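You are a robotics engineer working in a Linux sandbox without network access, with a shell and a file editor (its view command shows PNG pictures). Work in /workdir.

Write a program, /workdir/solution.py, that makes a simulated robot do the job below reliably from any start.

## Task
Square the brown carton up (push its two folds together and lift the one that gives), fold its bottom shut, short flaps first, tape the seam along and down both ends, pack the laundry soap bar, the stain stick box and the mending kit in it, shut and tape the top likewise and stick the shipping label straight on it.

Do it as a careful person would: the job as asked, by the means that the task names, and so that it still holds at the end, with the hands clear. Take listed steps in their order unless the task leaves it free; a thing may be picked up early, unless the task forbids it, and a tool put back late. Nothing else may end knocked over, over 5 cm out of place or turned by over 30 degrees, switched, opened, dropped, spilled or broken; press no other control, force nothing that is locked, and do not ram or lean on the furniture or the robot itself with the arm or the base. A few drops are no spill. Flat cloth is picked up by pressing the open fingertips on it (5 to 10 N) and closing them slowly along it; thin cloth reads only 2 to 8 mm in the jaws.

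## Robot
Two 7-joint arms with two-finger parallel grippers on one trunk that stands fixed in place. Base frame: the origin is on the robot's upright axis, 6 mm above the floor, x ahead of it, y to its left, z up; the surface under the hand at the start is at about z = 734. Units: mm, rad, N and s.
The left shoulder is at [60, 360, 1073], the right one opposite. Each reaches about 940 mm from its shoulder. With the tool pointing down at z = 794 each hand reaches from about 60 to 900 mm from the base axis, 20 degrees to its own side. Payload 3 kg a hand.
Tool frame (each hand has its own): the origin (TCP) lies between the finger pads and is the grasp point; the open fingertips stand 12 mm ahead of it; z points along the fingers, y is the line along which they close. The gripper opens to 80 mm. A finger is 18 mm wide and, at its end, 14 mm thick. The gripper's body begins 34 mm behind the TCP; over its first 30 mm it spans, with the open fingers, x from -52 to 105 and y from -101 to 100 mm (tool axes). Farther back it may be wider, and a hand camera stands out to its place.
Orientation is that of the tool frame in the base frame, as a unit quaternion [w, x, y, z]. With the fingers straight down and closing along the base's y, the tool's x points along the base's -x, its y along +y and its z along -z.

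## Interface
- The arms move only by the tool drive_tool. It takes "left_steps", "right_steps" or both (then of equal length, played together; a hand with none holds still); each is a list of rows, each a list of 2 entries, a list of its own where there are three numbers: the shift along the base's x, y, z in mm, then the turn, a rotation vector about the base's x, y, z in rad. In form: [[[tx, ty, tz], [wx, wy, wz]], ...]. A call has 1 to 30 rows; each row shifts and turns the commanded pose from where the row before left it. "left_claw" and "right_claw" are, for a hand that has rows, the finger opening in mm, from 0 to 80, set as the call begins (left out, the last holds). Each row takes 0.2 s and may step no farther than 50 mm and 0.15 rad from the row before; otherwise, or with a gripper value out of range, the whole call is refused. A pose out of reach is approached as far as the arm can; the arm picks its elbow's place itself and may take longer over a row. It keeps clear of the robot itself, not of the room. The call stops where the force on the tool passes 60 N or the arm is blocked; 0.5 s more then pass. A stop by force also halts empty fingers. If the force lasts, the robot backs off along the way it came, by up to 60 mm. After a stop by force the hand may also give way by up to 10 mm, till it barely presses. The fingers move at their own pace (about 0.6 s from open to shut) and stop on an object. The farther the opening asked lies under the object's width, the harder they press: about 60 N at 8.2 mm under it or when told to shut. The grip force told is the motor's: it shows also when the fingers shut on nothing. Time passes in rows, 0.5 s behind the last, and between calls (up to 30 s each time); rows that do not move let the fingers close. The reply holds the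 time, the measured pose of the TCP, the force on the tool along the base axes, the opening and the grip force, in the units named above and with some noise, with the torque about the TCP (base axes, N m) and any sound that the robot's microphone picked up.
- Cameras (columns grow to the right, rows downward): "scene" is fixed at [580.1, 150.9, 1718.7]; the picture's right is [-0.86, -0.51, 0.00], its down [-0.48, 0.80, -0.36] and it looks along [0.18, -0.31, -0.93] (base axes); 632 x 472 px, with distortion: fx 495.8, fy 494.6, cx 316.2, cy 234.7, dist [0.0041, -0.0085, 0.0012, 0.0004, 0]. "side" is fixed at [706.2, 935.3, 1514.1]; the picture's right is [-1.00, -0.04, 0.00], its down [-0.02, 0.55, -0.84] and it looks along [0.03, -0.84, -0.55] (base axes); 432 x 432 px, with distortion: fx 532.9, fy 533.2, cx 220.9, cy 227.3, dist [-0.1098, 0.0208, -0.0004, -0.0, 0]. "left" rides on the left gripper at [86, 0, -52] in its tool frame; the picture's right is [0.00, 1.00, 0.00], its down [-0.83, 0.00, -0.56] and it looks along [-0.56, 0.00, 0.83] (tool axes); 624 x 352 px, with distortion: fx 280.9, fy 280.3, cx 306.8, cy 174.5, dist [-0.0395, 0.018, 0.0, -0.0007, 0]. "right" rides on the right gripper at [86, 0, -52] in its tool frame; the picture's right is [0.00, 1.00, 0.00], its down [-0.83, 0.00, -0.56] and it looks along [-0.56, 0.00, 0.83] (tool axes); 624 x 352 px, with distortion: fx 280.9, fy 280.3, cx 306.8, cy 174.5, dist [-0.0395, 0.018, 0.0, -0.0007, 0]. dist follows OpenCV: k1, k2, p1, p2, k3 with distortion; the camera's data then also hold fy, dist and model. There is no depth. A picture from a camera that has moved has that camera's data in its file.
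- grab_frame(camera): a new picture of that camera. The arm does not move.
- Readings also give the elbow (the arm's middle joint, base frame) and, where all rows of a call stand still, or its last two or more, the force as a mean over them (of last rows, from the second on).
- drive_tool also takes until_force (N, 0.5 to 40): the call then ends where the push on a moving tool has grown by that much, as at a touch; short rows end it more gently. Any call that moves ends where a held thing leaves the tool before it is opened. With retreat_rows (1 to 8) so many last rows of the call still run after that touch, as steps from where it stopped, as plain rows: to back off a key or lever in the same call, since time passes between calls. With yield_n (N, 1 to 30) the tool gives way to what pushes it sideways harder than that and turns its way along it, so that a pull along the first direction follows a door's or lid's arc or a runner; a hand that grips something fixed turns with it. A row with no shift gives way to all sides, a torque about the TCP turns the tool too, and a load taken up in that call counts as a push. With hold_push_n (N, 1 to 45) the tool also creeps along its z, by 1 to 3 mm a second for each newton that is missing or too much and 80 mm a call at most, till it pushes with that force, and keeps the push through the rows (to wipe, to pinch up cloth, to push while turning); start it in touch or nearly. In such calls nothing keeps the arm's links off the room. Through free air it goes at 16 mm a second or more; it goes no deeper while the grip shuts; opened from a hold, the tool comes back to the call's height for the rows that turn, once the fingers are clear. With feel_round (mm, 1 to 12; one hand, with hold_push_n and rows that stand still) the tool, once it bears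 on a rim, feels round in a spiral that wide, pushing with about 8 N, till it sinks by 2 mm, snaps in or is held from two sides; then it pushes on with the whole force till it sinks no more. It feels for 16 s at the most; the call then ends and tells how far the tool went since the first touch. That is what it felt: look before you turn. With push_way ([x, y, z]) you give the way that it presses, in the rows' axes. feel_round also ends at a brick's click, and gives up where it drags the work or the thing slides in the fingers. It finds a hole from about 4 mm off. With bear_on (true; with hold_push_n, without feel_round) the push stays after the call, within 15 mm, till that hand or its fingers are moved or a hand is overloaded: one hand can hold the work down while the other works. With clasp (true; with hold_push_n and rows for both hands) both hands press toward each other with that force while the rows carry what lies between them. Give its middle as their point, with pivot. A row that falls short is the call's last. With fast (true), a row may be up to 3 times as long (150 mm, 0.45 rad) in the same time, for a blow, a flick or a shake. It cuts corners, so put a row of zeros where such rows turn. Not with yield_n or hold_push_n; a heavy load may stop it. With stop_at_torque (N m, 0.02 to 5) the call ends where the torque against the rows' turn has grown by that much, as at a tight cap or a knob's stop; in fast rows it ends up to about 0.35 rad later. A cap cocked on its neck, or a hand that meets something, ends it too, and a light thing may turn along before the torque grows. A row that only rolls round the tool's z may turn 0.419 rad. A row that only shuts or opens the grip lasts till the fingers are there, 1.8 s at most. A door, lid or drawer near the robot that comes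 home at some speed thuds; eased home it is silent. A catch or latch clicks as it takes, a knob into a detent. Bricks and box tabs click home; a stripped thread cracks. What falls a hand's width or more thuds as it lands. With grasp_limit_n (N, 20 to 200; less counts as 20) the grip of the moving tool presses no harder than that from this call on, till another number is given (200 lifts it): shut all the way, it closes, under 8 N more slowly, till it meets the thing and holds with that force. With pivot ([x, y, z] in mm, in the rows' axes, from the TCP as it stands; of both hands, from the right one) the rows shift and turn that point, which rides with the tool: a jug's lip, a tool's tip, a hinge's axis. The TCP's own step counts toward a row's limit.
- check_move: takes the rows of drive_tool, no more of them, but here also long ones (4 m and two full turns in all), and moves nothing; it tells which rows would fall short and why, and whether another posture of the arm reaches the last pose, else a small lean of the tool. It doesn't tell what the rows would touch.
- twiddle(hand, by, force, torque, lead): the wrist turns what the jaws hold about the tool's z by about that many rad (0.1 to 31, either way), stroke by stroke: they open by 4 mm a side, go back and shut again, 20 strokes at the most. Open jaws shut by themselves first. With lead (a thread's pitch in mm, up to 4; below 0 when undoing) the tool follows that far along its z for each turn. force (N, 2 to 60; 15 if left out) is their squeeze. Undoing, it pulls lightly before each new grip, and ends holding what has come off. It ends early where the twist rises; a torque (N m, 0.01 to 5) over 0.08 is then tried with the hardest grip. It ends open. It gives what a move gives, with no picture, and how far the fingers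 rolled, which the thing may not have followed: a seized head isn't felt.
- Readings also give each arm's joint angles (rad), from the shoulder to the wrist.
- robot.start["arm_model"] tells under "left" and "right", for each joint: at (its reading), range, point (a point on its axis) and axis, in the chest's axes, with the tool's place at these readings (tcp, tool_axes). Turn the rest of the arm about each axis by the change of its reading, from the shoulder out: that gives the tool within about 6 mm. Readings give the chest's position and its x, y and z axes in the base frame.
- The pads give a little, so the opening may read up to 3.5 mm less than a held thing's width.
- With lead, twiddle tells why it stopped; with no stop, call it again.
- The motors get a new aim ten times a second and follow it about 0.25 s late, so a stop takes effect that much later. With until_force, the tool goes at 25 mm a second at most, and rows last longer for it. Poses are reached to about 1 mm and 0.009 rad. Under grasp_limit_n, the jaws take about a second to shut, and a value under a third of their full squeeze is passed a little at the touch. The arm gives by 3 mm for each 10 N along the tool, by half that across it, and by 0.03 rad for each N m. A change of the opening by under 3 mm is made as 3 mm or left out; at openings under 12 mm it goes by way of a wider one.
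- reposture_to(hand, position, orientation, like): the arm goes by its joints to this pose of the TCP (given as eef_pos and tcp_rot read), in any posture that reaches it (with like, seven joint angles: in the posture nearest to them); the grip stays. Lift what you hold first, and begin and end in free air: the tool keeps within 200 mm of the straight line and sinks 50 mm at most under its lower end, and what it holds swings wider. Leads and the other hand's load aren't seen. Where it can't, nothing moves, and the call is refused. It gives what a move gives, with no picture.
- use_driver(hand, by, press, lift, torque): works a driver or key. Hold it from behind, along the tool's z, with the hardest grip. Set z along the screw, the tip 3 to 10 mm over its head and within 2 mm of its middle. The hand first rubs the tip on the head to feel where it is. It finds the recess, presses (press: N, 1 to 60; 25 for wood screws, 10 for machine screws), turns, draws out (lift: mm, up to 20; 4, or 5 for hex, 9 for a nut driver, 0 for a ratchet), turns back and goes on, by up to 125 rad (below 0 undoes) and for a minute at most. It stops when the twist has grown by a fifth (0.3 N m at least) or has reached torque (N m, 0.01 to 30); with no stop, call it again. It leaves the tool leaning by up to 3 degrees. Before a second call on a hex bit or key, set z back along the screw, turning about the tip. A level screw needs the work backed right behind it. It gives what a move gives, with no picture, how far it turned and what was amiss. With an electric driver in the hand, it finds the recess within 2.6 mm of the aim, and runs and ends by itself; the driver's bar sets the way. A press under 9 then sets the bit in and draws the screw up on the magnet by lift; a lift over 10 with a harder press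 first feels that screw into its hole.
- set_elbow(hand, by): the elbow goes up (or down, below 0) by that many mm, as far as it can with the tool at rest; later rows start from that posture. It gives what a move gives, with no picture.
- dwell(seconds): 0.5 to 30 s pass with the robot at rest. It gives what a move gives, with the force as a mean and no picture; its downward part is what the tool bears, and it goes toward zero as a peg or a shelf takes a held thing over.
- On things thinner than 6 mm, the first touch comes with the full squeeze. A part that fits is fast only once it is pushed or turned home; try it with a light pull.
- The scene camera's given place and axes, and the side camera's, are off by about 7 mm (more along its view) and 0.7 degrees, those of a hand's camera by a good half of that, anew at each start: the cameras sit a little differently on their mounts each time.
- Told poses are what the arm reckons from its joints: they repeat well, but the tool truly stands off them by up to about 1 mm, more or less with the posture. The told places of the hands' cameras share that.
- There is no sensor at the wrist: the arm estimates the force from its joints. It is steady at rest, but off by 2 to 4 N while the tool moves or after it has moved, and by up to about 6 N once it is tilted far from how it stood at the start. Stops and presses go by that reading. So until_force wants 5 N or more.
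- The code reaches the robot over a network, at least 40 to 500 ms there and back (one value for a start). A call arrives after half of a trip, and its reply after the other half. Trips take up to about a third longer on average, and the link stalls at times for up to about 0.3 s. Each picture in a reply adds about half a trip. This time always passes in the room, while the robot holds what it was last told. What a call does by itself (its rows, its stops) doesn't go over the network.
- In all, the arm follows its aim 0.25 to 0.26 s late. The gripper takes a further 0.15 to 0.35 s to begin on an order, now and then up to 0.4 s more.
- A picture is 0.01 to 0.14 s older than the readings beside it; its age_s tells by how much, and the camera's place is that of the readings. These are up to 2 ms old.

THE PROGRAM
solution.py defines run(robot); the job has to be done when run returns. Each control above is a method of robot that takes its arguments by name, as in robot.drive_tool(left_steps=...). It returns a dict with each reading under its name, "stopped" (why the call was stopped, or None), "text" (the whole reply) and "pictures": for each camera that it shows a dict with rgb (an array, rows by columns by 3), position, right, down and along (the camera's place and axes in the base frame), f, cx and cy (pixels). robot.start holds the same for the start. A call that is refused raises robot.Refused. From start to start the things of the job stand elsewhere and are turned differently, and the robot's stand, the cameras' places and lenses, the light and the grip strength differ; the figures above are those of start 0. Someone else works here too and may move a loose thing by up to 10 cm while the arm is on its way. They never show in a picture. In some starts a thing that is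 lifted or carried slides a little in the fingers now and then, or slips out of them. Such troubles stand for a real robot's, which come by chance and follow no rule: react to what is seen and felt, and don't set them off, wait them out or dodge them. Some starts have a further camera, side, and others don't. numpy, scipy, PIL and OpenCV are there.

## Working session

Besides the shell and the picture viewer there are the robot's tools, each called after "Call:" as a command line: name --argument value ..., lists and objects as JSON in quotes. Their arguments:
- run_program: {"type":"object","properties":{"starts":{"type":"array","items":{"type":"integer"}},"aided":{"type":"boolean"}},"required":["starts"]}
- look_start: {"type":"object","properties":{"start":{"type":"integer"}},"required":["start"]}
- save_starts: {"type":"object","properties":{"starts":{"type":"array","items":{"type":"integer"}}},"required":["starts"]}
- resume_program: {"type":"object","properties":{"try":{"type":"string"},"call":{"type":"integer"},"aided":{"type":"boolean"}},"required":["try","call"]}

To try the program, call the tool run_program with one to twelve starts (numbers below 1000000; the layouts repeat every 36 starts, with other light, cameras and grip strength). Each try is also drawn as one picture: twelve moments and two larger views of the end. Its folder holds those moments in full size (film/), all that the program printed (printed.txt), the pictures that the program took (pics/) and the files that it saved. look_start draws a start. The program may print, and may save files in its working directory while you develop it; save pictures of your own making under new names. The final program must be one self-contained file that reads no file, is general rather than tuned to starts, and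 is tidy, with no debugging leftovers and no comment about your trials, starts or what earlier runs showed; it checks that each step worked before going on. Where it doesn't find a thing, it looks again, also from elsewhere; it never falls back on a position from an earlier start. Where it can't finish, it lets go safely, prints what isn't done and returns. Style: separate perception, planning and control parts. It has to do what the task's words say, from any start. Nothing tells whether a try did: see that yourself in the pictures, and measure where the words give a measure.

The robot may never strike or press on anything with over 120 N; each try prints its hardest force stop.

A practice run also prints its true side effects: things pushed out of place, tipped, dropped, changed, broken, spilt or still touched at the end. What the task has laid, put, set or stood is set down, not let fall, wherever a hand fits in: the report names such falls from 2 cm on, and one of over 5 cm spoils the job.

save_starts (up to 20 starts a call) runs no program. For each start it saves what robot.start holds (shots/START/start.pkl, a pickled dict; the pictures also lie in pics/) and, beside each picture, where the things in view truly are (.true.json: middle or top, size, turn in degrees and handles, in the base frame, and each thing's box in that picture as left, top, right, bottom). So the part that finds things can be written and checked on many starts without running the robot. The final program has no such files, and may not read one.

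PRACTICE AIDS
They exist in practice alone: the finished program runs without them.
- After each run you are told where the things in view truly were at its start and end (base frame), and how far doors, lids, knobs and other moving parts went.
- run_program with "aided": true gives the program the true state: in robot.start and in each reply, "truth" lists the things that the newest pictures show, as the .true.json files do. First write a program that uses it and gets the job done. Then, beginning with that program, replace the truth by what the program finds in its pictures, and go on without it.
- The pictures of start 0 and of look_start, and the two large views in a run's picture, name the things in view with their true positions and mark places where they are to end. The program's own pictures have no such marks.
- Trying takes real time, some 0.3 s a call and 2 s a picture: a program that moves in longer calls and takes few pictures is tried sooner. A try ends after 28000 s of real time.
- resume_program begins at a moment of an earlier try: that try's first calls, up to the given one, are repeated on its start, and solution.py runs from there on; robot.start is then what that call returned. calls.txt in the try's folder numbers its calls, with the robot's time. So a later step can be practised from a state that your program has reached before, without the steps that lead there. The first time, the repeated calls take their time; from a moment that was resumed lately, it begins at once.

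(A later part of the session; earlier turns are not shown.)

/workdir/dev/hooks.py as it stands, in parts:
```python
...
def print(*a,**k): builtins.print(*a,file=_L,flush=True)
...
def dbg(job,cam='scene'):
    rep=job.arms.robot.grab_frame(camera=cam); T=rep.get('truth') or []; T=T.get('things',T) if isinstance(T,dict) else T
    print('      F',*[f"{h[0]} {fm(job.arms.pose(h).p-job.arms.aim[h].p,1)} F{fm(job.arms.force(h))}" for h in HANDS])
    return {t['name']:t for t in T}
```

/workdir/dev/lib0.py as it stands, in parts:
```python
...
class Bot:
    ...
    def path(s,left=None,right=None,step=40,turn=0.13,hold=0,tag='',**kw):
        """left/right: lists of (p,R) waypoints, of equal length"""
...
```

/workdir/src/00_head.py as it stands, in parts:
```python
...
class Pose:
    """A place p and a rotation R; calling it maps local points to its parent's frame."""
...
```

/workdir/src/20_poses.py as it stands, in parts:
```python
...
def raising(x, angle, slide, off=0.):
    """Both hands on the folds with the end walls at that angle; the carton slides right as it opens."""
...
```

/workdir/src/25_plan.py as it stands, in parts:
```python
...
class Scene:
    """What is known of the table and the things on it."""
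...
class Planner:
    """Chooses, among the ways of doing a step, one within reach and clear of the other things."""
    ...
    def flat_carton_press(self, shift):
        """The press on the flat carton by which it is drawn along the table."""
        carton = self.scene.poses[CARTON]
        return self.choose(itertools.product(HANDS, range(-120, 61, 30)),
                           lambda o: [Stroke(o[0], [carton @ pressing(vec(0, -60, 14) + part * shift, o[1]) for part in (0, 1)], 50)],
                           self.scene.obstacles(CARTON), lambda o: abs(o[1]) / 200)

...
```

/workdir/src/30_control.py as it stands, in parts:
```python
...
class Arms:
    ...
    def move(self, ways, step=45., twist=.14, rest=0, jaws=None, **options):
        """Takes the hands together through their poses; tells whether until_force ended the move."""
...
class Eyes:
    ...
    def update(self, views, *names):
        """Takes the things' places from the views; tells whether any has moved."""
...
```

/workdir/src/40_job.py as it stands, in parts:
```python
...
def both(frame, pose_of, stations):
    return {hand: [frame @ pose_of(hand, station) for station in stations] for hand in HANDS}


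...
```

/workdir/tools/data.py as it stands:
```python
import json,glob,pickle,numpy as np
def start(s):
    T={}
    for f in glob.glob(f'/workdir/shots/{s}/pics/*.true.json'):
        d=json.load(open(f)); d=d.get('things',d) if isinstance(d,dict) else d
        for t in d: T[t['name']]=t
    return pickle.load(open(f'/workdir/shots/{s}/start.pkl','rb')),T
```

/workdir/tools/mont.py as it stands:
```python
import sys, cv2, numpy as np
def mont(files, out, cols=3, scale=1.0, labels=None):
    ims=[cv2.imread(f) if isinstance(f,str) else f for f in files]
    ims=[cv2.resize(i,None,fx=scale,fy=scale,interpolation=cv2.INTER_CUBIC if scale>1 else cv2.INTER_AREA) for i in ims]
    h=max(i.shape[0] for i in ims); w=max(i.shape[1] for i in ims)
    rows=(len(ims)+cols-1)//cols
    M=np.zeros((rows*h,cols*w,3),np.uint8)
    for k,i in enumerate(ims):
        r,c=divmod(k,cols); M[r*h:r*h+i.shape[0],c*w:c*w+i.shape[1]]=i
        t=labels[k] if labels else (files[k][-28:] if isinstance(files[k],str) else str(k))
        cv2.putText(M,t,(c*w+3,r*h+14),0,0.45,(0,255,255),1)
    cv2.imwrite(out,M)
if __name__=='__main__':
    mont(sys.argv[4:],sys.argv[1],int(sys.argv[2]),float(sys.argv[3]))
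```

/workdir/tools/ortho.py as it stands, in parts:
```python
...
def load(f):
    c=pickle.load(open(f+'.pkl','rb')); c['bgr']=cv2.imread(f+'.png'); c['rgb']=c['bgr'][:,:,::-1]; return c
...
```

```bash
cd /workdir && cat lg; cat build | head -70; ls runs | tail -8; cat dev/trace.txt
```

```text
#!/bin/bash
# lg [run] [from-regex] [to-regex] : compact log
r=${1:-$(./last)}; [ -d "$r" ] || r=$(ls -d runs/$1* | head -1)
sed -n "/${2:-STEP}/,/${3:-^ZZZ}/p" $r/log.txt | sed -E 's/ g(79\.[89]|80\.[01])//g; s/<[a-z_]+ +\|/ |/' | { [ -n "$Q" ] && cat || sed -E 's/ q[-0-9.,]+//g'; } | { [ -n "$G" ] && cat || sed -E 's/ (soap|stick|kit|label|feede|tape):[^ ]*//g'; } | cut -c1-${W:-170} | grep -v "^  File\|^    [ ~^]*$\|^AIM\|^Traceback\|^    [a-z]" | head -${N:-60}
#!/usr/bin/env python3
"""build [final] [last=N] [from=RUNPREFIX:STEP] [extra=file]"""
import sys,glob,pickle
a=dict(x.split('=') if '=' in x else (x,1) for x in sys.argv[1:])
s=''.join(open(f).read() for f in sorted(glob.glob('/workdir/src/*.py')))
if 'final' not in a:
    R=None
    if 'from' in a:
        r,k=a['from'].split(':'); d=glob.glob(f'/workdir/runs/{r}')+glob.glob(f'/workdir/runs/{r}*'); R=pickle.load(open(f'{d[0]}/state{k}.pkl','rb')); print('resume',d[0].split('/')[-1],'call',R['call'])
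    s+=f"\n\narray=np.array\nRESUME={R!r}\nLAST={a.get('last',99)}\nWHY=0\nTRACE={open('/workdir/dev/trace.txt').read().split()!r}\n"
    s+=f"WATCH={a.get('watch')!r}\n"
    if 'extra' in a: s+=open(a['extra']).read()
    s+=open('/workdir/dev/hooks.py').read()
compile(s,'solution.py','exec'); open('/workdir/solution.py','w').write(s)
048_start5
049_start5
050_start5
051_start5
052_start0
052_start1
052_start2
052_start3
find track calibrate fit_tube fit_standing making_room standing_up flipping taping_place packing_place good_grip labelling _touch_table
short_flap_angle
new_in_carton

tape_cover smoothing
close_up
```

```bash
cd /workdir && cat dev/hooks.py; sed -n 262,278p src/25_plan.py
```

```text
# ======== DEV ONLY ========
import re, builtins, pickle, sys, time, traceback, base64, zlib
np.set_printoptions(precision=2, suppress=True, linewidth=170)
_L=open('log.txt','w')
def print(*a,**k): builtins.print(*a,file=_L,flush=True)
def fm(v,n=0): return ','.join(f'{x:.{n}f}' for x in v)
def ps(p): return 'None' if p is None else f'{p.p[0]:.1f},{p.p[1]:.1f},{np.degrees(p.yaw):.1f}'
def _where():
    f=sys._getframe(2); names=[]
    while f and f.f_code.co_name!='run':
        if f.f_code.co_name not in ('move','go','shift','<lambda>','<listcomp>','call','wrapped'): names.append(f.f_code.co_name)
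        f=f.f_back
    return '<'.join(names[:2])
def _truth(T):
    o=[]; a={}
    for t in T:
        n=t['name']
        if 'now' in t and n.startswith('brown'): a[''.join(w[0] for w in n.split()[2:4])]=t['now']
        elif not n.startswith('brown carton '): o.append(f"{n.split()[:2][-1][:5]}:{fm(t['centre'])}/{t['yaw']:.0f}"+(f"/t{t['tilt']:.0f}" if t.get('tilt',0)>2 else ''))
    return ' '.join(o)+' '+' '.join(f'{k}={a[k]:.0f}' for k in sorted(a,key=lambda k:k[1:]+k[0]) if abs(a[k])>1.5)
class Spy:
    def __init__(s,robot,n): s.r=robot; s.n=n; s.start=robot.start; s.Refused=robot.Refused; s.job=None; s.t=0
    def __getattr__(s,name):
        def call(**k):
            w=_where()
            try: rep=getattr(s.r,name)(**k)
            except s.Refused as e: s.n+=1; print(f'[{s.n}] {w} {name} REFUSED',str(e)[:200]); raise
            s.n+=1
            if name=='grab_frame':
                p=rep['pictures'][k['camera']]; T=rep.get('truth') or []; T=T.get('things',T) if isinstance(T,dict) else T
                cv2.imwrite(f'v{s.n:03d}.png',p['rgb'][:,:,::-1]); h=k['camera']
                pickle.dump(dict({a:b for a,b in p.items() if a!='rgb'},truth=T,hand=h,where=w,gap=s.job.arms.gap(h) if h in HANDS else 0,state=_state(s.job)),open(f'v{s.n:03d}.pkl','wb'))
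                print(f'[{s.n}] {w} PIC {h}',_truth(T)); return rep
            hs=[h for h in HANDS if h+'_steps' in k or k.get('hand')==h] or HANDS; s.t=rep['time']
            extra=[l for l in rep['text'].split('\n') if l and not l.startswith(('left_','right_','time','chest','stops so','hardest')) and 'joints allow' not in l]
            print(f"[{s.n}] {rep['time']:.0f}s {w}",name[:6] if name!='drive_tool' else '',*[f"|{h[0]} {fm(rep[h+'_eef_pos'])} F{fm(rep[h+'_force'])} g{rep[h+'_finger_gap']:.1f}"+(f"/{rep[h+'_grasp_force']:.1f}" if rep[h+'_grasp_force']>.4 else '')+(' q'+fm(rep[h+'_joint angles'],1) if 'travel' in w or extra else '') for h in hs],*[e[:150] for e in extra])
            if globals().get('WATCH') and re.search(WATCH,w):
                T=s.r.grab_frame(camera='scene').get('truth') or []; s.n+=1; print('      T',_truth(T.get('things',T) if isinstance(T,dict) else T))
            return rep
        return call
def _state(job):
    P=lambda p: None if p is None else (p.p.tolist(),p.R.tolist())
    sc=job.scene
    return dict(table=float(sc.table),top=None if sc.top is None else sc.top.tolist(),poses={n:P(p) for n,p in sc.poses.items()},shape=[[list(map(float,v)) for v in b] for b in sc.shapes[CARTON]],
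                mounts={h:m.tolist() for h,m in job.eyes.mounts.items()},chroma={h:np.mean(m,0).tolist() for h,m in job.eyes.chromas.items() if m},aim={h:P(p) for h,p in job.arms.aim.items()},home=P(job.gun_home),packer=job.packer)
def _restore(job,d):
    P=lambda p: None if p is None else Pose(p[0],np.array(p[1]))
    sc=job.scene; sc.table=d['table']; sc.top=np.float32(d['top']); sc.poses={n:P(p) for n,p in d['poses'].items()}; sc.shapes[CARTON]=[tuple(map(np.array,b)) for b in d['shape']]
    for h in HANDS: job.eyes.mounts[h][:]=d['mounts'][h]; job.eyes.chromas[h]=[np.array(d['chroma'][h])]*3; job.arms.aim[h]=P(d['aim'][h])
    job.gun_home=P(d['home']); job.packer=d['packer']
def _show(x):
    if isinstance(x,Pose): return ps(x)
    if isinstance(x,Plan): return _show(x.option)
    if isinstance(x,(tuple,list)): return '('+' '.join(map(_show,x[:6]))+')'
    if isinstance(x,float): return f'{x:.2f}'
    return str(x)
def _trace(owner,name):
    f=owner[name] if isinstance(owner,dict) else getattr(owner,name)
    def wrapped(*a,**k):
        t=time.process_time(); r=f(*a,**k); t=time.process_time()-t
        print('    ',name,*[x for x in a if isinstance(x,str)],'->',_show(r),f'{t:.0f}s' if t>2 else ''); return r
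    owner.__setitem__(name,wrapped) if isinstance(owner,dict) else setattr(owner,name,wrapped)
for _n in TRACE:
    if _n in globals(): _trace(globals(),_n)
    else:
        for _c in (Planner,Job,Eyes):
            if hasattr(_c,_n): _trace(_c,_n)
def run(robot):
    spy=Spy(robot,RESUME['call'] if RESUME else 0)
    if RESUME: spy.start=dict(RESUME['start'],**robot.start)
    job=spy.job=Job(spy); steps=job.steps(); first=0; t0=time.time(); msg='ALL DONE'
    if RESUME: _restore(job,RESUME); first=RESUME['step']
    try:
        for k in range(first,min(len(steps),LAST+1)+1):
            pickle.dump(dict(_state(job),call=spy.n,step=k,start={'arm_model':spy.start['arm_model']}),open(f'state{k}.pkl','wb'))
            if k>=len(steps) or k>LAST: break
            print(f'=== STEP {k} {steps[k][0]} call {spy.n} real {time.time()-t0:.0f}s cpu {time.process_time():.0f}s'); steps[k][1]()
        if LAST>=len(steps)-1: job.withdraw()
    except Exception as e:
        msg=f'FAILED step {k} call {spy.n}: {type(e).__name__} {str(e)[:150]}'; print(msg); print(''.join(traceback.format_exc().splitlines(True)[-12:]))
        print('AIM',{h:(job.arms.aim[h].p,job.arms.joints(h)) for h in HANDS})
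    builtins.print(msg,f'sim {spy.t:.0f}s real {time.time()-t0:.0f}s')
def dbg(job,cam='scene'):
    rep=job.arms.robot.grab_frame(camera=cam); T=rep.get('truth') or []; T=T.get('things',T) if isinstance(T,dict) else T
    print('      F',*[f"{h[0]} {fm(job.arms.pose(h).p-job.arms.aim[h].p,1)} F{fm(job.arms.force(h))}" for h in HANDS])
    return {t['name']:t for t in T}
        carton = self.scene.poses[CARTON]
        return self.choose(itertools.product(HANDS, range(-120, 61, 30)),
                           lambda o: [Stroke(o[0], [carton @ pressing(vec(0, -60, 14) + part * shift, o[1]) for part in (0, 1)], 50)],
                           self.scene.obstacles(CARTON), lambda o: abs(o[1]) / 200)

    def _squaring_strokes(self, carton, x, slide):
        stages = [raising(x, 2, slide, 16)] + [raising(x, angle, slide) for angle in (15, 33, 45, 60, 80)]
        tube = carton @ Pose(-Y * slide)
        return [Stroke("left", [carton @ stage["left"] for stage in stages] + [tube @ backing(x, 100)], 36),
                Stroke("right", [carton @ stage["right"] for stage in stages] + [tube @ racking(x, 135)])]

    def squaring(self, shifts, without=()):
        """How far the flat carton is shifted first, where the hands push its folds, and how far it slides as it opens."""
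        carton = self.scene.poses[CARTON]
        sheet, middle = vec(2 * HALF_TUBE, LEFT_FOLD - RIGHT_FOLD, 0), Pose(Y * (LEFT_FOLD + RIGHT_FOLD) / 2)

        def strokes_of(option):
```

```bash
cd /workdir && N=70 Q=1 W=230 ./lg 052_start2 "STEP 1" | tail -32; echo; N=30 W=200 ./lg 052_start1 "STEP 1" | grep -n open_out
```

```text
     making_room -> (() ([-80. -10.   0.] 0 100)) 4s
[23] 46s travel |l 606,-192,798 F-0,0,-2 g50.0 q0.7,1.1,0.1,1.0,-0.1,1.0,0.9 |r 379,-599,1103 F-1,1,-0 q-0.2,-0.5,-0.4,2.5,-0.2,1.2,-0.5
[24] 48s travel |l 606,-191,798 F-1,-1,-3 g50.0 q0.7,1.1,0.1,1.0,-0.1,1.0,0.9 |r 379,-600,1103 F-1,1,-0 q-0.2,-0.5,-0.4,2.5,-0.2,1.2,-0.5
[25] 50s drag |l 606,-192,761 F-0,-2,-2 g50.0
[26] 51s press |l 606,-192,759 F1,-1,-1 g50.0
[27] 52s press |l 606,-192,758 F-0,-1,0 g50.0
[28] 53s press |l 606,-192,758 F-1,-1,3 g49.8
[29] 54s press |l 606,-192,758 F-1,-1,3 g49.8
[30] 56s press |l 606,-192,758 F-0,-1,3 g50.0
[31] 57s press |l 606,-192,758 F0,-1,4 g50.0
[32] 59s drag |l 529,-210,758 F2,1,4 g50.0
[33] 60s drag |l 528,-210,815 F-1,-2,-2 g50.0
[34] 64s travel |l 438,-22,994 F-0,-1,-2 q0.5,0.1,0.2,2.1,0.1,1.0,0.7 |r 477,-419,996 F-1,-1,2 q0.0,-0.2,-0.1,2.5,-0.1,1.0,-0.1
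[35] 66s travel |l 438,-21,995 F-0,-2,-2 q0.5,0.1,0.2,2.1,0.1,1.0,0.7 |r 478,-418,996 F-2,-1,1 q0.0,-0.2,-0.1,2.5,-0.1,1.0,-0.1
[36] snap<look_over_flat_carton PIC left carto:525,-151,735/-84 bw=178 lw=2 rw=2
[37] snap<look_over_flat_carton PIC right carto:525,-151,735/-84 bw=178 lw=2 rw=2
     track carton -> 524.0,-150.0,5.7 
     track tape gun -> 750.0,-484.2,3.3 
     track stain stick box -> 438.2,115.0,106.2 
     track laundry soap bar -> 575.2,72.5,-5.8 
[38] 70s travel |l 510,-16,858 F-2,-1,-1 g36.0 q0.3,0.4,0.3,2.2,-0.1,0.5,-0.8 |r 550,-409,873 F-2,0,3 q0.0,0.2,-0.1,2.4,0.5,0.7,-0.6
[39] 71s travel |l 510,-15,857 F-1,-1,-1 g36.0 q0.3,0.4,0.3,2.2,-0.1,0.5,-0.8 |r 550,-409,873 F-1,0,3 q0.0,0.2,-0.1,2.4,0.5,0.7,-0.6
[40] snap<square_up PIC left carto:525,-151,735/-84 bw=178 lw=2 rw=2
[41] snap<square_up PIC right carto:525,-151,735/-84 bw=178 lw=2 rw=2
     track carton -> 524.0,-150.0,5.7 
[42] 74s open_out |l 510,-15,759 F-1,-1,-0 g36.0 |r 549,-408,775 F-0,-0,3
[43] 75s open_out |l 510,-15,747 F-1,-1,-1 g36.0 |r 550,-409,763 F-1,-0,2
[44] 77s open_out |l 513,-21,746 F-4,21,2 g36.0 |r 549,-403,765 F3,-23,2/0.9
[45] 79s open_out |l 514,-41,746 F-2,4,-1 g35.8 q0.5,0.7,0.2,2.0,-0.2,0.3,-0.7 |r 550,-414,824 F-2,-3,2/1.1 q0.0,0.3,-0.1,2.3,0.5,0.6,-0.7 stopped in row 10 (left hand): the force on the tool passed its limit at 60 N (the readings
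FAILED step 1 call 45: Stopped stopped in row 10 (left hand): the force on the tool passed its limit at 60 N (the readings are from after the stop); the commanded pose is now the me
<run_path>.Stopped: stopped in row 10 (left hand): the force on the tool passed its limit at 60 N (the readings are from after the stop); the commanded pose is now the measured one


29:[44] 76s open_out |l 579,144,775 F1,-1,2 g36.6 |r 557,-251,794 F1,-0,0
30:[45] 77s open_out |l 579,145,763 F1,-2,2 g36.6 |r 557,-251,781 F2,0,1
```

```bash
cd /workdir && cat runs/052_start2/printed.txt | head; tail -3 runs/052_start2/calls.txt | cut -c1-300; PYTHONPATH=tools python3 - <<'E'
import pickle
d=pickle.load(open('runs/052_start2/v041.pkl','rb'))
st=d['state']; s1=pickle.load(open('runs/052_start2/state1.pkl','rb'))
st.update(call=41,step=1,start=s1['start'])
pickle.dump(st,open('runs/052_start2/state1b.pkl','wb'))
print(st['top'])
E
cat > /tmp/x1.py <<'E'
def sq(self):
    x,slide=0,100
    def folds(angles, off=0.):
        return both(self.carton, lambda hand, angle: raising(x, angle, slide, off)[hand], angles)
    self.arms.move({hand: [way[0] + 12 * Z] for hand, way in folds([2], 16).items()}, step=12)
    self.arms.move(folds([2], 16), step=4)
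    self.arms.move(folds([2]), step=3)
    for a in np.linspace(4, 80, 30)[:16]:
        self.arms.move(folds([a]))
        print(a); dbg(self)
Job.square_up=sq
E
./build from=052_start2:1b last=1 extra=/tmp/x1.py
```

```text
FAILED step 1 call 45: Stopped stopped in row 10 (left hand): the force on the tool passed its limit at 60 N (the readings are from after the stop); the commanded pose is now the me sim 79s real 69s
43 75.2 s drive_tool
44 76.9 s drive_tool
45 79.4 s drive_tool
[[[1182.0, -540.0]], [[1122.0, 360.0]], [[1118.0, 388.0]], [[1114.0, 400.0]], [[770.0, 580.0]], [[730.0, 580.0]], [[558.0, 568.0]], [[454.0, 560.0]], [[418.0, 536.0]], [[366.0, 500.0]], [[362.0, 496.0]], [[362.0, 456.0]], [[366.0, 384.0]], [[442.0, -732.0]], [[450.0, -808.0]], [[454.0, -832.0]], [[458.0, -836.0]], [[470.0, -844.0]], [[534.0, -884.0]], [[554.0, -896.0]], [[562.0, -900.0]], [[806.0, -900.0]], [[1146.0, -692.0]], [[1182.0, -576.0]]]
resume 052_start2 call 41
```

Call:
resume_program --try "052_start2" --call 41 --aided true

```text
start 2: the program ran to its end; ended at 91 s after 35 calls; force stops 0; side effects: parcel right is still touched; parcel back is still touched; parcel left is still touched; picture: runs/053_start2/film.png
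truly, at the start (base frame, mm): brown carton middle [602.0, -132.0, 735.0], turned -84.0 degrees; laundry soap bar middle [576.0, 73.0, 750.0], turned 175.0 degrees; brown carton inside top [557.0, -137.0, 821.0], turned -84.0 degrees; stain stick box middle [439.0, 116.0, 751.0], turned -74.0 degrees; mending kit middle [608.0, 188.0, 747.0], turned -167.0 degrees; shipping label middle [728.0, 148.0, 808.0], turned -100.0 degrees; brown carton back wall middle [618.0, -301.0, 744.0], turned to 178.0 degrees (shut 90.0, open 0.0); brown carton back top flap middle [712.0, -292.0, 744.0], turned to 0.0 degrees (shut 90.0, open 0.0); brown carton right wall middle [622.0, -336.0, 738.0], turned to 2.0 degrees (shut 90.0, open 0.0); brown carton back bottom flap middle [525.0, -310.0, 744.0], turned to 0.0 degrees (shut 90.0, open 0.0); brown carton right top flap middle [711.0, -327.0, 738.0], turned to -0.0 degrees (shut 90.0, open 0.0); brown carton right bottom flap middle [532.0, -345.0, 738.0], turned to -0.0 degrees (shut 90.0, open 0.0); brown carton left wall middle [598.0, -97.0, 741.0], turned to 2.0 degrees (shut 90.0, open 0.0); brown carton front top flap middle [695.0, -123.0, 735.0], turned to 0.0 degrees (shut 90.0, open 0.0); brown carton left top flap middle [688.0, -88.0, 741.0], turned to 0.0 degrees (shut 90.0, open 0.0); brown carton front bottom flap middle [508.0, -141.0, 735.0], turned to 0.0 degrees (shut 90.0, open 0.0)
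truly, at the end (base frame, mm): brown carton middle [532.0, -232.0, 735.0], turned -84.0 degrees; laundry soap bar middle [576.0, 73.0, 750.0], turned 175.0 degrees; brown carton inside top [488.0, -237.0, 821.0], turned -84.0 degrees; stain stick box middle [439.0, 116.0, 751.0], turned -74.0 degrees; mending kit middle [608.0, 188.0, 747.0], turned -167.0 degrees; shipping label middle [728.0, 148.0, 808.0], turned -100.0 degrees; brown carton right wall middle [551.0, -414.0, 793.0], turned to 43.3 degrees (shut 90.0, open 0.0); brown carton back wall middle [545.0, -355.0, 855.0], turned to 136.7 degrees (shut 90.0, open 0.0); brown carton left wall middle [526.0, -173.0, 796.0], turned to 43.3 degrees (shut 90.0, open 0.0); brown carton right bottom flap middle [462.0, -424.0, 793.0], turned to -0.0 degrees (shut 90.0, open 0.0); brown carton right top flap middle [641.0, -405.0, 793.0], turned to -0.0 degrees (shut 90.0, open 0.0); brown carton left top flap middle [615.0, -164.0, 796.0], turned to 0.0 degrees (shut 90.0, open 0.0); brown carton back bottom flap middle [452.0, -365.0, 855.0], turned to 0.0 degrees (shut 90.0, open 0.0); brown carton left bottom flap middle [436.0, -183.0, 796.0], turned to 0.0 degrees (shut 90.0, open 0.0); brown carton back top flap middle [638.0, -345.0, 855.0], turned to 0.0 degrees (shut 90.0, open 0.0); brown carton front top flap middle [625.0, -222.0, 735.0], turned to 0.1 degrees (shut 90.0, open 0.0)
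truly, parts that move: brown carton back wall turns from 90 (shut) to 0 (open) degrees: 178 at the start, 136.7 to 178 on the way, 136.7 at the end; brown carton back top flap turns from 90 (shut) to 0 (open) degrees: 0 at the start, 0 to 0 on the way, 0 at the end; brown carton right wall turns from 90 (shut) to 0 (open) degrees: 2 at the start, 2 to 43.3 on the way, 43.3 at the end; brown carton back bottom flap turns from 90 (shut) to 0 (open) degrees: 0 at the start, 0 to 0 on the way, 0 at the end; brown carton right top flap turns from 90 (shut) to 0 (open) degrees: -0 at the start, -0 to -0 on the way, -0 at the end; brown carton right bottom flap turns from 90 (shut) to 0 (open) degrees: -0 at the start, -0 to -0 on the way, -0 at the end; brown carton left wall turns from 90 (shut) to 0 (open) degrees: 2 at the start, 2 to 43.3 on the way, 43.3 at the end; brown carton front top flap turns from 90 (shut) to 0 (open) degrees: 0 at the start, 0 to 0.1 on the way, 0.1 at the end
ALL DONE sim 90s real 29s
```

```bash
cd /workdir && N=90 W=200 ./lg | grep -v "sq  *|" | paste - - - | sed -E 's/dbg<sq PIC scene//' | cut -c1-200
```

```text
=== STEP 1 square the carton up call 41 real 0s cpu 1s	4.0	[46]  carto:525,-151,735/-84 bw=175 lw=5 rw=5
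      F l 0.8,7.9,-1.1 F-3,20,2 r 0.7,-8.6,2.4 F1,-22,2	6.620689655172414	[48]  carto:525,-151,735/-84 bw=173 lw=7 rw=7
      F l 0.9,7.0,-1.1 F-4,19,2 r 1.2,-7.7,1.9 F0,-18,1	9.241379310344827	[50]  carto:525,-151,735/-84 bw=170 lw=10 rw=10
      F l 0.7,6.4,-1.1 F-2,16,0 r 1.1,-6.7,1.7 F0,-16,2	11.862068965517242	[52]  carto:525,-151,735/-84 bw=168 lw=12 rw=12
      F l 0.6,5.6,-1.1 F-2,15,1 r -0.1,-5.8,1.5 F1,-14,2	14.482758620689655	[54]  carto:524,-151,735/-84 bw=166 lw=14 rw=14
      F l 0.3,4.7,-0.9 F-3,12,-0 r -0.2,-5.1,1.3 F-0,-11,2	17.103448275862068	[56]  carto:525,-156,735/-84 bw=163 lw=17 rw=17
      F l 0.5,4.6,-1.0 F-2,12,-1 r -0.3,-4.1,1.1 F0,-10,-0	19.724137931034484	[58]  carto:525,-164,735/-84 bw=160 lw=20 rw=20
      F l -0.5,4.0,-1.1 F-1,11,-2 r -0.2,-2.8,1.3 F2,-8,3	22.344827586206897	[60]  carto:526,-171,735/-84 bw=158 lw=22 rw=22
      F l 0.4,3.7,-1.1 F-2,10,-0 r -0.0,-2.3,1.1 F0,-6,1	24.96551724137931	[62]  carto:527,-179,735/-84 bw=155 lw=25 rw=25
      F l 0.4,2.8,-1.1 F-2,9,-1 r -0.4,-1.6,1.0 F1,-6,0	27.586206896551722	[64]  carto:528,-186,735/-84 bw=152 lw=28 rw=28
      F l 0.3,2.2,-1.1 F-1,6,-1 r -0.9,-1.0,0.8 F0,-3,-1	30.206896551724135	[66]  carto:528,-194,735/-84 bw=150 lw=30 rw=30
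      F l 0.2,1.6,-0.9 F-2,5,-2 r -0.2,-0.4,0.5 F-0,-4,-1	32.827586206896555	[68]  carto:529,-202,735/-84 bw=147 lw=33 rw=33
      F l -0.2,1.0,-1.0 F-0,6,-3 r -0.4,-0.6,0.8 F-0,-5,1	35.44827586206897	[70]  carto:530,-210,735/-84 bw=145 lw=35 rw=35
      F l 0.5,0.7,-1.0 F-0,4,-4 r -0.2,-1.1,0.9 F-0,-4,1	38.06896551724138	[72]  carto:531,-216,735/-84 bw=142 lw=38 rw=38
      F l 0.2,1.3,-1.0 F-1,6,-1 r -0.2,-0.8,0.5 F-1,-3,3	40.689655172413794	[74]  carto:532,-224,735/-84 bw=140 lw=40 rw=40
      F l 0.2,1.0,-1.1 F-1,4,-3 r -0.2,-0.6,0.3 F-1,-3,2	43.310344827586206	[76]  carto:532,-232,735/-84 bw=137 lw=43 rw=43
      F l 0.0,0.8,-0.8 F-1,4,-2 r -0.4,-0.5,0.5 F-1,-4,2		
```

```bash
cd /workdir && python3 - <<'E'
import pickle
s1=pickle.load(open('runs/052_start2/state1.pkl','rb'))
print(s1['start']['arm_model']['left']['range'])
E
sed -i "s/if 'travel' in w or extra else ''/if 1 else ''/" dev/hooks.py
cat > /tmp/x1.py <<'E'
def sq(self):
    x,slide=0,100
    def folds(angles, off=0.):
        return both(self.carton, lambda hand, angle: raising(x, angle, slide, off)[hand], angles)
    self.arms.move({hand: [way[0] + 12 * Z] for hand, way in folds([2], 16).items()}, step=12)
    self.arms.move(folds([2], 16), step=4)
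    self.arms.move(folds([2]), step=3)
    for a in np.linspace(4, 80, 30).reshape(-1,5):
        self.arms.move(folds(a))
        print(a[-1], self.arms.reading['left_elbow']); dbg(self)
Job.square_up=sq
E
./build from=052_start2:1b last=1 extra=/tmp/x1.py
```

```text
[[-2.86234, 2.86234], [-1.72788, 1.72788], [-2.86234, 2.86234], [0.10472, 3.03687], [-2.86234, 2.86234], [-0.57596, 3.12414], [-3.64774, 2.07694]]
resume 052_start2 call 41
```

Call:
resume_program --try "052_start2" --call 41 --aided true

```text
start 2: the program ran to its end; ended at 87 s after 15 calls; force stops 0; side effects: parcel right is still touched; parcel back is still touched; parcel left is still touched; picture: runs/054_start2/film.png
truly, at the start (base frame, mm): brown carton middle [602.0, -132.0, 735.0], turned -84.0 degrees; laundry soap bar middle [576.0, 73.0, 750.0], turned 175.0 degrees; brown carton inside top [557.0, -137.0, 821.0], turned -84.0 degrees; stain stick box middle [439.0, 116.0, 751.0], turned -74.0 degrees; mending kit middle [608.0, 188.0, 747.0], turned -167.0 degrees; shipping label middle [728.0, 148.0, 808.0], turned -100.0 degrees; brown carton back wall middle [618.0, -301.0, 744.0], turned to 178.0 degrees (shut 90.0, open 0.0); brown carton back top flap middle [712.0, -292.0, 744.0], turned to 0.0 degrees (shut 90.0, open 0.0); brown carton right wall middle [622.0, -336.0, 738.0], turned to 2.0 degrees (shut 90.0, open 0.0); brown carton back bottom flap middle [525.0, -310.0, 744.0], turned to 0.0 degrees (shut 90.0, open 0.0); brown carton right top flap middle [711.0, -327.0, 738.0], turned to -0.0 degrees (shut 90.0, open 0.0); brown carton right bottom flap middle [532.0, -345.0, 738.0], turned to -0.0 degrees (shut 90.0, open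 0.0); brown carton left wall middle [598.0, -97.0, 741.0], turned to 2.0 degrees (shut 90.0, open 0.0); brown carton front top flap middle [695.0, -123.0, 735.0], turned to 0.0 degrees (shut 90.0, open 0.0); brown carton left top flap middle [688.0, -88.0, 741.0], turned to 0.0 degrees (shut 90.0, open 0.0); brown carton front bottom flap middle [508.0, -141.0, 735.0], turned to 0.0 degrees (shut 90.0, open 0.0)
truly, at the end (base frame, mm): brown carton middle [534.0, -251.0, 739.0], turned -84.0 degrees; laundry soap bar middle [576.0, 73.0, 750.0], turned 175.0 degrees; stain stick box middle [439.0, 116.0, 751.0], turned -74.0 degrees; mending kit middle [608.0, 188.0, 747.0], turned -167.0 degrees; shipping label middle [728.0, 148.0, 808.0], turned -100.0 degrees; brown carton left wall middle [523.0, -144.0, 828.0], turned to 81.2 degrees (shut 90.0, open 0.0); brown carton back wall middle [538.0, -280.0, 910.0], turned to 98.8 degrees (shut 90.0, open 0.0); brown carton right wall middle [550.0, -387.0, 822.0], turned to 81.2 degrees (shut 90.0, open 0.0); brown carton left top flap middle [612.0, -134.0, 828.0], turned to 0.0 degrees (shut 90.0, open 0.0); brown carton left bottom flap middle [433.0, -154.0, 828.0], turned to 0.0 degrees (shut 90.0, open 0.0); brown carton back bottom flap middle [445.0, -291.0, 910.0], turned to 0.0 degrees (shut 90.0, open 0.0); brown carton back top flap middle [631.0, -270.0, 910.0], turned to 0.0 degrees (shut 90.0, open 0.0); brown carton right bottom flap middle [460.0, -396.0, 822.0], turned to -0.0 degrees (shut 90.0, open 0.0); brown carton right top flap middle [639.0, -376.0, 821.0], turned to -0.0 degrees (shut 90.0, open 0.0); brown carton front top flap middle [628.0, -240.0, 739.0], turned to 0.0 degrees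 (shut 90.0, open 0.0); brown carton front bottom flap middle [441.0, -261.0, 739.0], turned to 0.1 degrees (shut 90.0, open 0.0)
truly, parts that move: brown carton back wall turns from 90 (shut) to 0 (open) degrees: 178 at the start, 98.8 to 178 on the way, 98.8 at the end; brown carton back top flap turns from 90 (shut) to 0 (open) degrees: 0 at the start, 0 to 0 on the way, 0 at the end; brown carton right wall turns from 90 (shut) to 0 (open) degrees: 2 at the start, 2 to 81.2 on the way, 81.2 at the end; brown carton back bottom flap turns from 90 (shut) to 0 (open) degrees: 0 at the start, 0 to 0 on the way, 0 at the end; brown carton right top flap turns from 90 (shut) to 0 (open) degrees: -0 at the start, -0 to -0 on the way, -0 at the end; brown carton right bottom flap turns from 90 (shut) to 0 (open) degrees: -0 at the start, -0 to -0 on the way, -0 at the end; brown carton left wall turns from 90 (shut) to 0 (open) degrees: 2 at the start, 2 to 81.2 on the way, 81.2 at the end; brown carton front top flap turns from 90 (shut) to 0 (open) degrees: 0 at the start, 0 to 0 on the way, 0 at the end
ALL DONE sim 87s real 19s
```

```bash
cd /workdir && N=90 W=200 Q=1 ./lg | tail -26 | cut -c1-200
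```

```text
[43] 75s sq  |l 509,-15,747 F-0,-2,-1 g36.0 q0.4,0.7,0.2,2.1,-0.2,0.3,-0.7 |r 550,-408,763 F-1,-0,2 q-0.0,0.5,-0.1,2.3,0.7,0.5,-0.8
[44] 77s sq  |l 513,-21,746 F-4,20,3 g36.0 q0.4,0.7,0.2,2.1,-0.2,0.3,-0.7 |r 549,-403,765 F2,-21,1/0.6 q-0.0,0.5,-0.1,2.3,0.7,0.5,-0.8
[45] 78s sq  |l 512,-21,746 F-2,14,1 g36.0 q0.4,0.7,0.2,2.1,-0.2,0.3,-0.7 |r 549,-398,801 F1,-14,1 q0.0,0.4,-0.1,2.3,0.6,0.5,-0.7
14.482758620689655 [292.9, 233.1, 1263.0]
[46] dbg<sq PIC scene carto:525,-151,735/-84 bw=165 lw=15 rw=15
      F l 0.9,4.9,-1.0 F-2,14,1 r 0.2,-5.1,1.5 F1,-14,1
[47] 80s sq  |l 514,-56,746 F-2,6,-3 g35.8 q0.5,0.7,0.2,2.0,-0.2,0.4,-0.7 |r 550,-420,836 F0,-4,1 q0.0,0.3,-0.2,2.3,0.5,0.6,-0.7
27.586206896551722 [292.8, 216.0, 1251.9]
[48] dbg<sq PIC scene carto:528,-186,735/-84 bw=152 lw=28 rw=28
      F l -0.4,2.2,-1.3 F-2,6,-3 r -0.8,-1.1,0.7 F0,-4,1
[49] 82s sq  |l 518,-94,746 F0,5,-2 g35.8 q0.5,0.8,0.2,1.9,-0.2,0.4,-0.6 |r 552,-437,869 F-2,-4,1 q-0.0,0.2,-0.2,2.3,0.5,0.7,-0.7
40.689655172413794 [293.2, 199.0, 1235.8]
[50] dbg<sq PIC scene carto:532,-225,735/-84 bw=139 lw=41 rw=41
      F l 0.1,0.7,-1.2 F0,5,-2 r -0.5,-0.7,0.9 F-2,-4,1
[51] 83s sq  |l 521,-120,746 F-0,4,-1 g35.8 q0.6,0.8,0.2,1.8,-0.2,0.4,-0.6 |r 552,-435,896 F0,-3,1 q-0.0,0.2,-0.2,2.3,0.4,0.8,-0.6
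53.79310344827586 [291.9, 187.9, 1224.2]
[52] dbg<sq PIC scene carto:534,-252,735/-84 bw=126 lw=54 rw=54
      F l -0.2,0.1,-1.0 F-0,4,-1 r -0.2,0.1,0.5 F0,-3,1
[53] 85s sq  |l 520,-119,747 F-0,1,-3 g36.0 q0.4,0.8,0.3,1.9,-0.1,0.3,-0.7 |r 549,-402,915 F-0,-2,1 q0.0,0.1,-0.2,2.4,0.4,0.8,-0.5
66.89655172413794 [308.0, 210.9, 1223.9]
[54] dbg<sq PIC scene carto:534,-252,737/-84 bw=112 lw=68 rw=68
      F l -1.2,-0.9,-0.9 F-0,1,-3 r -0.6,0.2,-0.4 F-0,-2,1
[55] 87s sq  |l 520,-117,748 F-1,0,-1 g36.0 q0.2,0.9,0.5,2.0,-0.1,0.0,-0.9 |r 546,-365,928 F-0,-3,1 q0.1,0.1,-0.1,2.4,0.4,0.8,-0.5
80.0 [340.9, 257.0, 1204.0]
[56] dbg<sq PIC scene carto:534,-251,739/-84 bw=99 lw=81 rw=81
      F l -0.7,-0.7,-0.5 F-1,0,-1 r -0.0,0.3,0.3 F-0,-3,1
```

```bash
cd /workdir && sed -i "s/+(' q'+fm(rep\[h+'_joint angles'\],1) if 1 else '')/+(' q'+fm(rep[h+'_joint angles'],1))/" dev/hooks.py; cat tools/pp.py; cat tools/rv.py
```

```text
import sys,time; sys.path[:0]=['/workdir/tools']
from data import *
for f in ('00_head','10_vision','20_poses','25_plan'): exec(open(f'/workdir/src/{f}.py').read())
np.set_printoptions(precision=2,suppress=True,linewidth=170)
import os; WHY=int(os.environ.get('WHY',0)); exec(open('/workdir/dev/why.py').read())
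LAY=pickle.load(open('/workdir/dev/layouts.pkl','rb'))
def setup(s):
    st,T=start(s); l=LAY[s]; sc=Scene(); sc.table=l['table']; sc.top=l['top']
    sc.poses={CARTON:flat(*l['carton']),GUN:flat(*l['gun']),LABEL:flat(*l['label']),BOARD:flat(*l['board']),**{n:flat(*v) for n,v in l['goods'].items()}}
    for n in (CARTON,LABEL): sc.poses[n]=flat(*sc.poses[n].p,wrap(sc.poses[n].yaw,np.pi))
    return sc,Planner(st,sc)
def rate(P,plan,obs):
    if plan is None: return 'NONE'
    sl=[];ro=[]
    for s in plan.strokes:
        p,R=stacked([s.poses]); ro.append(P._hand_room(s,p,R,obs).min())
        if s.hand: q,m=P.arms[s.hand].follow(p,R); sl.append(m[0]); ro.append(P._room(P.arms[s.hand].wrist_balls(q),56,obs).min())
    return '' if min(sl)>.24 and min(ro)>9 else f'[{min(sl):.2f} {min(ro):.0f}]'.replace('0.','.')
ps=lambda p:f'{p.p[0]:.0f},{p.p[1]:.0f},{np.degrees(p.yaw):.0f}'
def test(s):
    sc,P=setup(s); o=[f'{s:2d}']; t0=time.time(); ob=lambda *a: sc.obstacles(CARTON,*a)
    try:
        wo,q=P.making_room(); o+=['sq',str(q.option[0][:2]),str(q.option[1:]),*[w[:4].upper() for w in wo],rate(P,q,ob(*wo))]
        for n in wo:
            if n==GUN: sc.poses[n]=P.gun_aside(q.strokes).option
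            else: d=P.dragging_aside(n,q.strokes).strokes[0].poses; sc.poses[n]=sc.poses[n]+(d[-1].p-d[0].p)
        c=sc.poses[CARTON]; sc.set_carton(c@Pose(q.option[0]-Y*(q.option[2]-10)),P.TUBE)
        q=P.standing_up(); o+=['up',rate(P,q,ob())]; sc.set_carton(q.option[0]@flat(0,0,0,np.pi/2),P.STANDING)
        q=P.taping_place(OPEN_HEIGHT); o+=['T',rate(P,q,ob())]; T=q.option; o+=[ps(T)]
        q=P.turning(T,OPEN_HEIGHT); o+=['t',rate(P,q,ob())]; sc.set_carton(T,P.STANDING)
        q=P.gun_grip(); o+=['g',rate(P,q,sc.obstacles(GUN)),f'{np.degrees(np.arcsin(q.option.R[0,2])):.0f}']
        q=P.flipping(0); o+=['f',rate(P,q,ob())]; sc.set_carton(q.option[0],P.STANDING[::-1])
        q=P.flipping(1,q.option[1]); o+=[rate(P,q,ob())]; sc.set_carton(q.option[0],P.STANDING)
        q=P.packing_place(); o+=['P',rate(P,q,ob())]; T,h=q.option; o+=[h[0].upper()]
        q=P.turning(T,SHUT_HEIGHT); o+=['t',rate(P,q,ob())]; sc.set_carton(T,P.STANDING)
        left=list(GOODS)
        while left:
            c=[n for n in left if n!=KIT or len(left)==1]
            n=next((n for n in c if P.good_grip(h,n)),None)
            if n: o+=[n[:1]+rate(P,P.good_grip(h,n),sc.obstacles(n))]
            else:
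                n=c[0]; q=P.dragging_free(h,n); o+=[n[:1]+'DRAG'+rate(P,q,sc.obstacles(n))]
            left.remove(n); del sc.poses[n]
        q=P.taping_place(SHUT_HEIGHT); o+=['T',rate(P,q,ob())]; T=q.option
        q=P.turning(T,SHUT_HEIGHT); o+=['t',rate(P,q,ob())]; sc.set_carton(T,P.STANDING)
        q=P.labelling(); o+=['L',rate(P,q,ob(LABEL))]; o+=[q.option[0][0],str(q.option[1])]
    except (AttributeError,Failure) as e: o+=['!!',str(e)[:30]]
    return ' '.join(x for x in o if x)+f' {time.time()-t0:.0f}s'
if __name__=='__main__':
    from multiprocessing import Pool
    with Pool(1 if WHY else 2) as p:
        for l in p.imap(test,[int(a) for a in sys.argv[1:]] or range(36)): print(l,flush=True)
"""load views of a run"""
import sys,pickle,glob; sys.path[:0]=['/workdir/tools']
from mont import mont
for f in ('00_head','10_vision','20_poses'): exec(open(f'/workdir/src/{f}.py').read())
np.set_printoptions(precision=1,suppress=True,linewidth=170)
def rd(r): return sorted(glob.glob(f'/workdir/runs/{r}')+glob.glob(f'/workdir/runs/{r}*'))[0]
def view(r,n):
    d=pickle.load(open(f'{rd(r)}/v{n:03d}.pkl','rb')); d['rgb']=cv2.imread(f'{rd(r)}/v{n:03d}.png')[:,:,::-1]
    st=d['state']; h=d['hand']
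    v=View(d,np.array(st['mounts'].get(h,np.zeros(6))),d['gap'],np.array(st['chroma'][h]) if h in st['chroma'] else table_chroma(d['rgb']))
    v.st=st; v.T={t['name']:t for t in d['truth']}; v.poses={n:Pose(p[0],np.array(p[1])) for n,p in st['poses'].items()}; v.hand=h; v.where=d['where']; return v
def img(v): return np.uint8(np.clip(v.raw*255,0,255))[:,:,::-1].copy()
def draw(v,models,im=None):
    if im is None: im=img(v)
    for parts in models:
        w,s,n,st=silhouette(parts,v)
        for p in s: cv2.circle(im,tuple(np.int32(p*8)),6,(0,0,255),-1,cv2.LINE_AA,3)
    return im
def at(parts,P): return [Part(p.stuff,P(p.corners)) for p in parts]
```

```bash
cd /workdir && cat > tools/st.py <<'E'
"""planner on a saved state: sc,P=load('052_start0', 'state1' or 'v123')"""
import sys,pickle,glob,os; sys.path[:0]=['/workdir/tools']
for f in ('00_head','10_vision','20_poses','25_plan'): exec(open(f'/workdir/src/{f}.py').read())
np.set_printoptions(precision=2,suppress=True,linewidth=170)
WHY=int(os.environ.get('WHY',0)); exec(open('/workdir/dev/why.py').read())
def load(r,name):
    r=sorted(glob.glob(f'/workdir/runs/{r}')+glob.glob(f'/workdir/runs/{r}*'))[0]
    d=pickle.load(open(f'{r}/{name}.pkl','rb')); d=d.get('state',d)
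    s0=pickle.load(open(sorted(glob.glob(f'{r}/state*.pkl'))[0],'rb'))
    P=lambda p: None if p is None else Pose(p[0],np.array(p[1]))
    sc=Scene(); sc.table=d['table']; sc.top=np.float32(d['top']); sc.poses={n:P(p) for n,p in d['poses'].items()}; sc.shapes[CARTON]=[tuple(map(np.array,b)) for b in d['shape']]
    pl=Planner(dict(s0['start'],**{'chest position':[0,-.1,1073.1],'chest axes':np.eye(3).tolist()}),sc); pl.aim={h:P(p) for h,p in d['aim'].items()}
    return sc,pl
ps=lambda p:f'{p.p[0]:.0f},{p.p[1]:.0f},{np.degrees(p.yaw):.0f}'
E
cat dev/why.py; WHY=1 PYTHONPATH=tools python3 - <<'E'
from st import *
sc,P=load('052_start0','state1'); print({n:ps(p) for n,p in sc.poses.items()})
print(P.flat_carton_press(vec(-40,-20,0)))
E
```

```text
_choose=Planner.choose
def choose_why(self,options,strokes_of,obstacles,cost_of=lambda o:0,**kw):
    options=list(options); r=_choose(self,options,strokes_of,obstacles,cost_of,**kw)
    if (r is None and WHY) or WHY>1:
        import sys
        ok=[o for o in options if np.isfinite(cost_of(o))] if r is None else [r.option]
        print('   WHY',sys._getframe(1).f_code.co_name,len(ok),'of',len(options))
        if ok:
            ok=ok[::max(1,len(ok)//300)]; S=[strokes_of(o) for o in ok]; cols=[]; Q=[]
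            for same in zip(*S):
                s=same[0]; p,R=stacked([x.poses for x in same]); ro=self._hand_room(s,p,R,obstacles); m=np.ones(len(p)); w=np.full(ro.shape,99.); q=None
                if s.hand: q,m=self.arms[s.hand].follow(p,R); w=self._room(self.arms[s.hand].wrist_balls(q),56,obstacles)
                cols.append((ro,m,w,q,s.hand))
            k=np.argmax(np.min([np.minimum(np.minimum(c[0].min(1),c[2].min(1))/20,c[1]/.4) for c in cols],0))
            for ro,m,w,q,h in cols:
                t=''
                if h:
                    a=self.arms[h]; sl=np.minimum(q[k]-a.low-(0,0,0,.25,0,0,0),a.high-q[k]); i,j=np.unravel_index(sl.argmin(),sl.shape); t=f'slack {m[k]:.2f} pose{i} j{j+1} q={np.round(q[k,i],2)} wrist {w[k].min():.0f}@{w[k].argmin()}'
                print(f'      {h} room {ro[k].min():.0f}@{ro[k].argmin()}',t)
    return r
Planner.choose=choose_whyTraceback (most recent call last):
  File "<stdin>", line 1, in <module>
  File "/workdir/tools/st.py", line 3, in <module>
    for f in ('00_head','10_vision','20_poses','25_plan'): exec(open(f'/workdir/src/{f}.py').read())
                                                           ~~~~^^^^^^^^^^^^^^^^^^^^^^^^^^^^^^^^^^^^^
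  File "<string>", line 10, in <module>
ModuleNotFoundError: No module named 'cv2'
```

```bash
cd /workdir && echo $PYTHONPATH; cat > py <<'E'
#!/bin/bash
# python with tools/ on the path
OMP_NUM_THREADS=1 PYTHONPATH=/workdir/tools:$PYTHONPATH exec python3 "$@"
E
chmod +x py; WHY=1 ./py - <<'E'
from st import *
sc,P=load('052_start0','state1'); print({n:ps(p) for n,p in sc.poses.items()})
print(P.flat_carton_press(vec(-40,-20,0)))
E
```

```text
{'carton': '715,-137,-5', 'instruction board': '1014,-264,-15', 'tape gun': '756,-561,14', 'laundry soap bar': '657,50,7', 'mending kit': '775,86,59', 'shipping label': '901,106,-14', 'stain stick box': '666,145,12'}
   WHY flat_carton_press 14 of 14
      left room 83@0 slack -1.00 pose0 j4 q=[ 0.69  1.51  0.07  0.37 -0.07  1.24 -1.46] wrist 170@0
None
```

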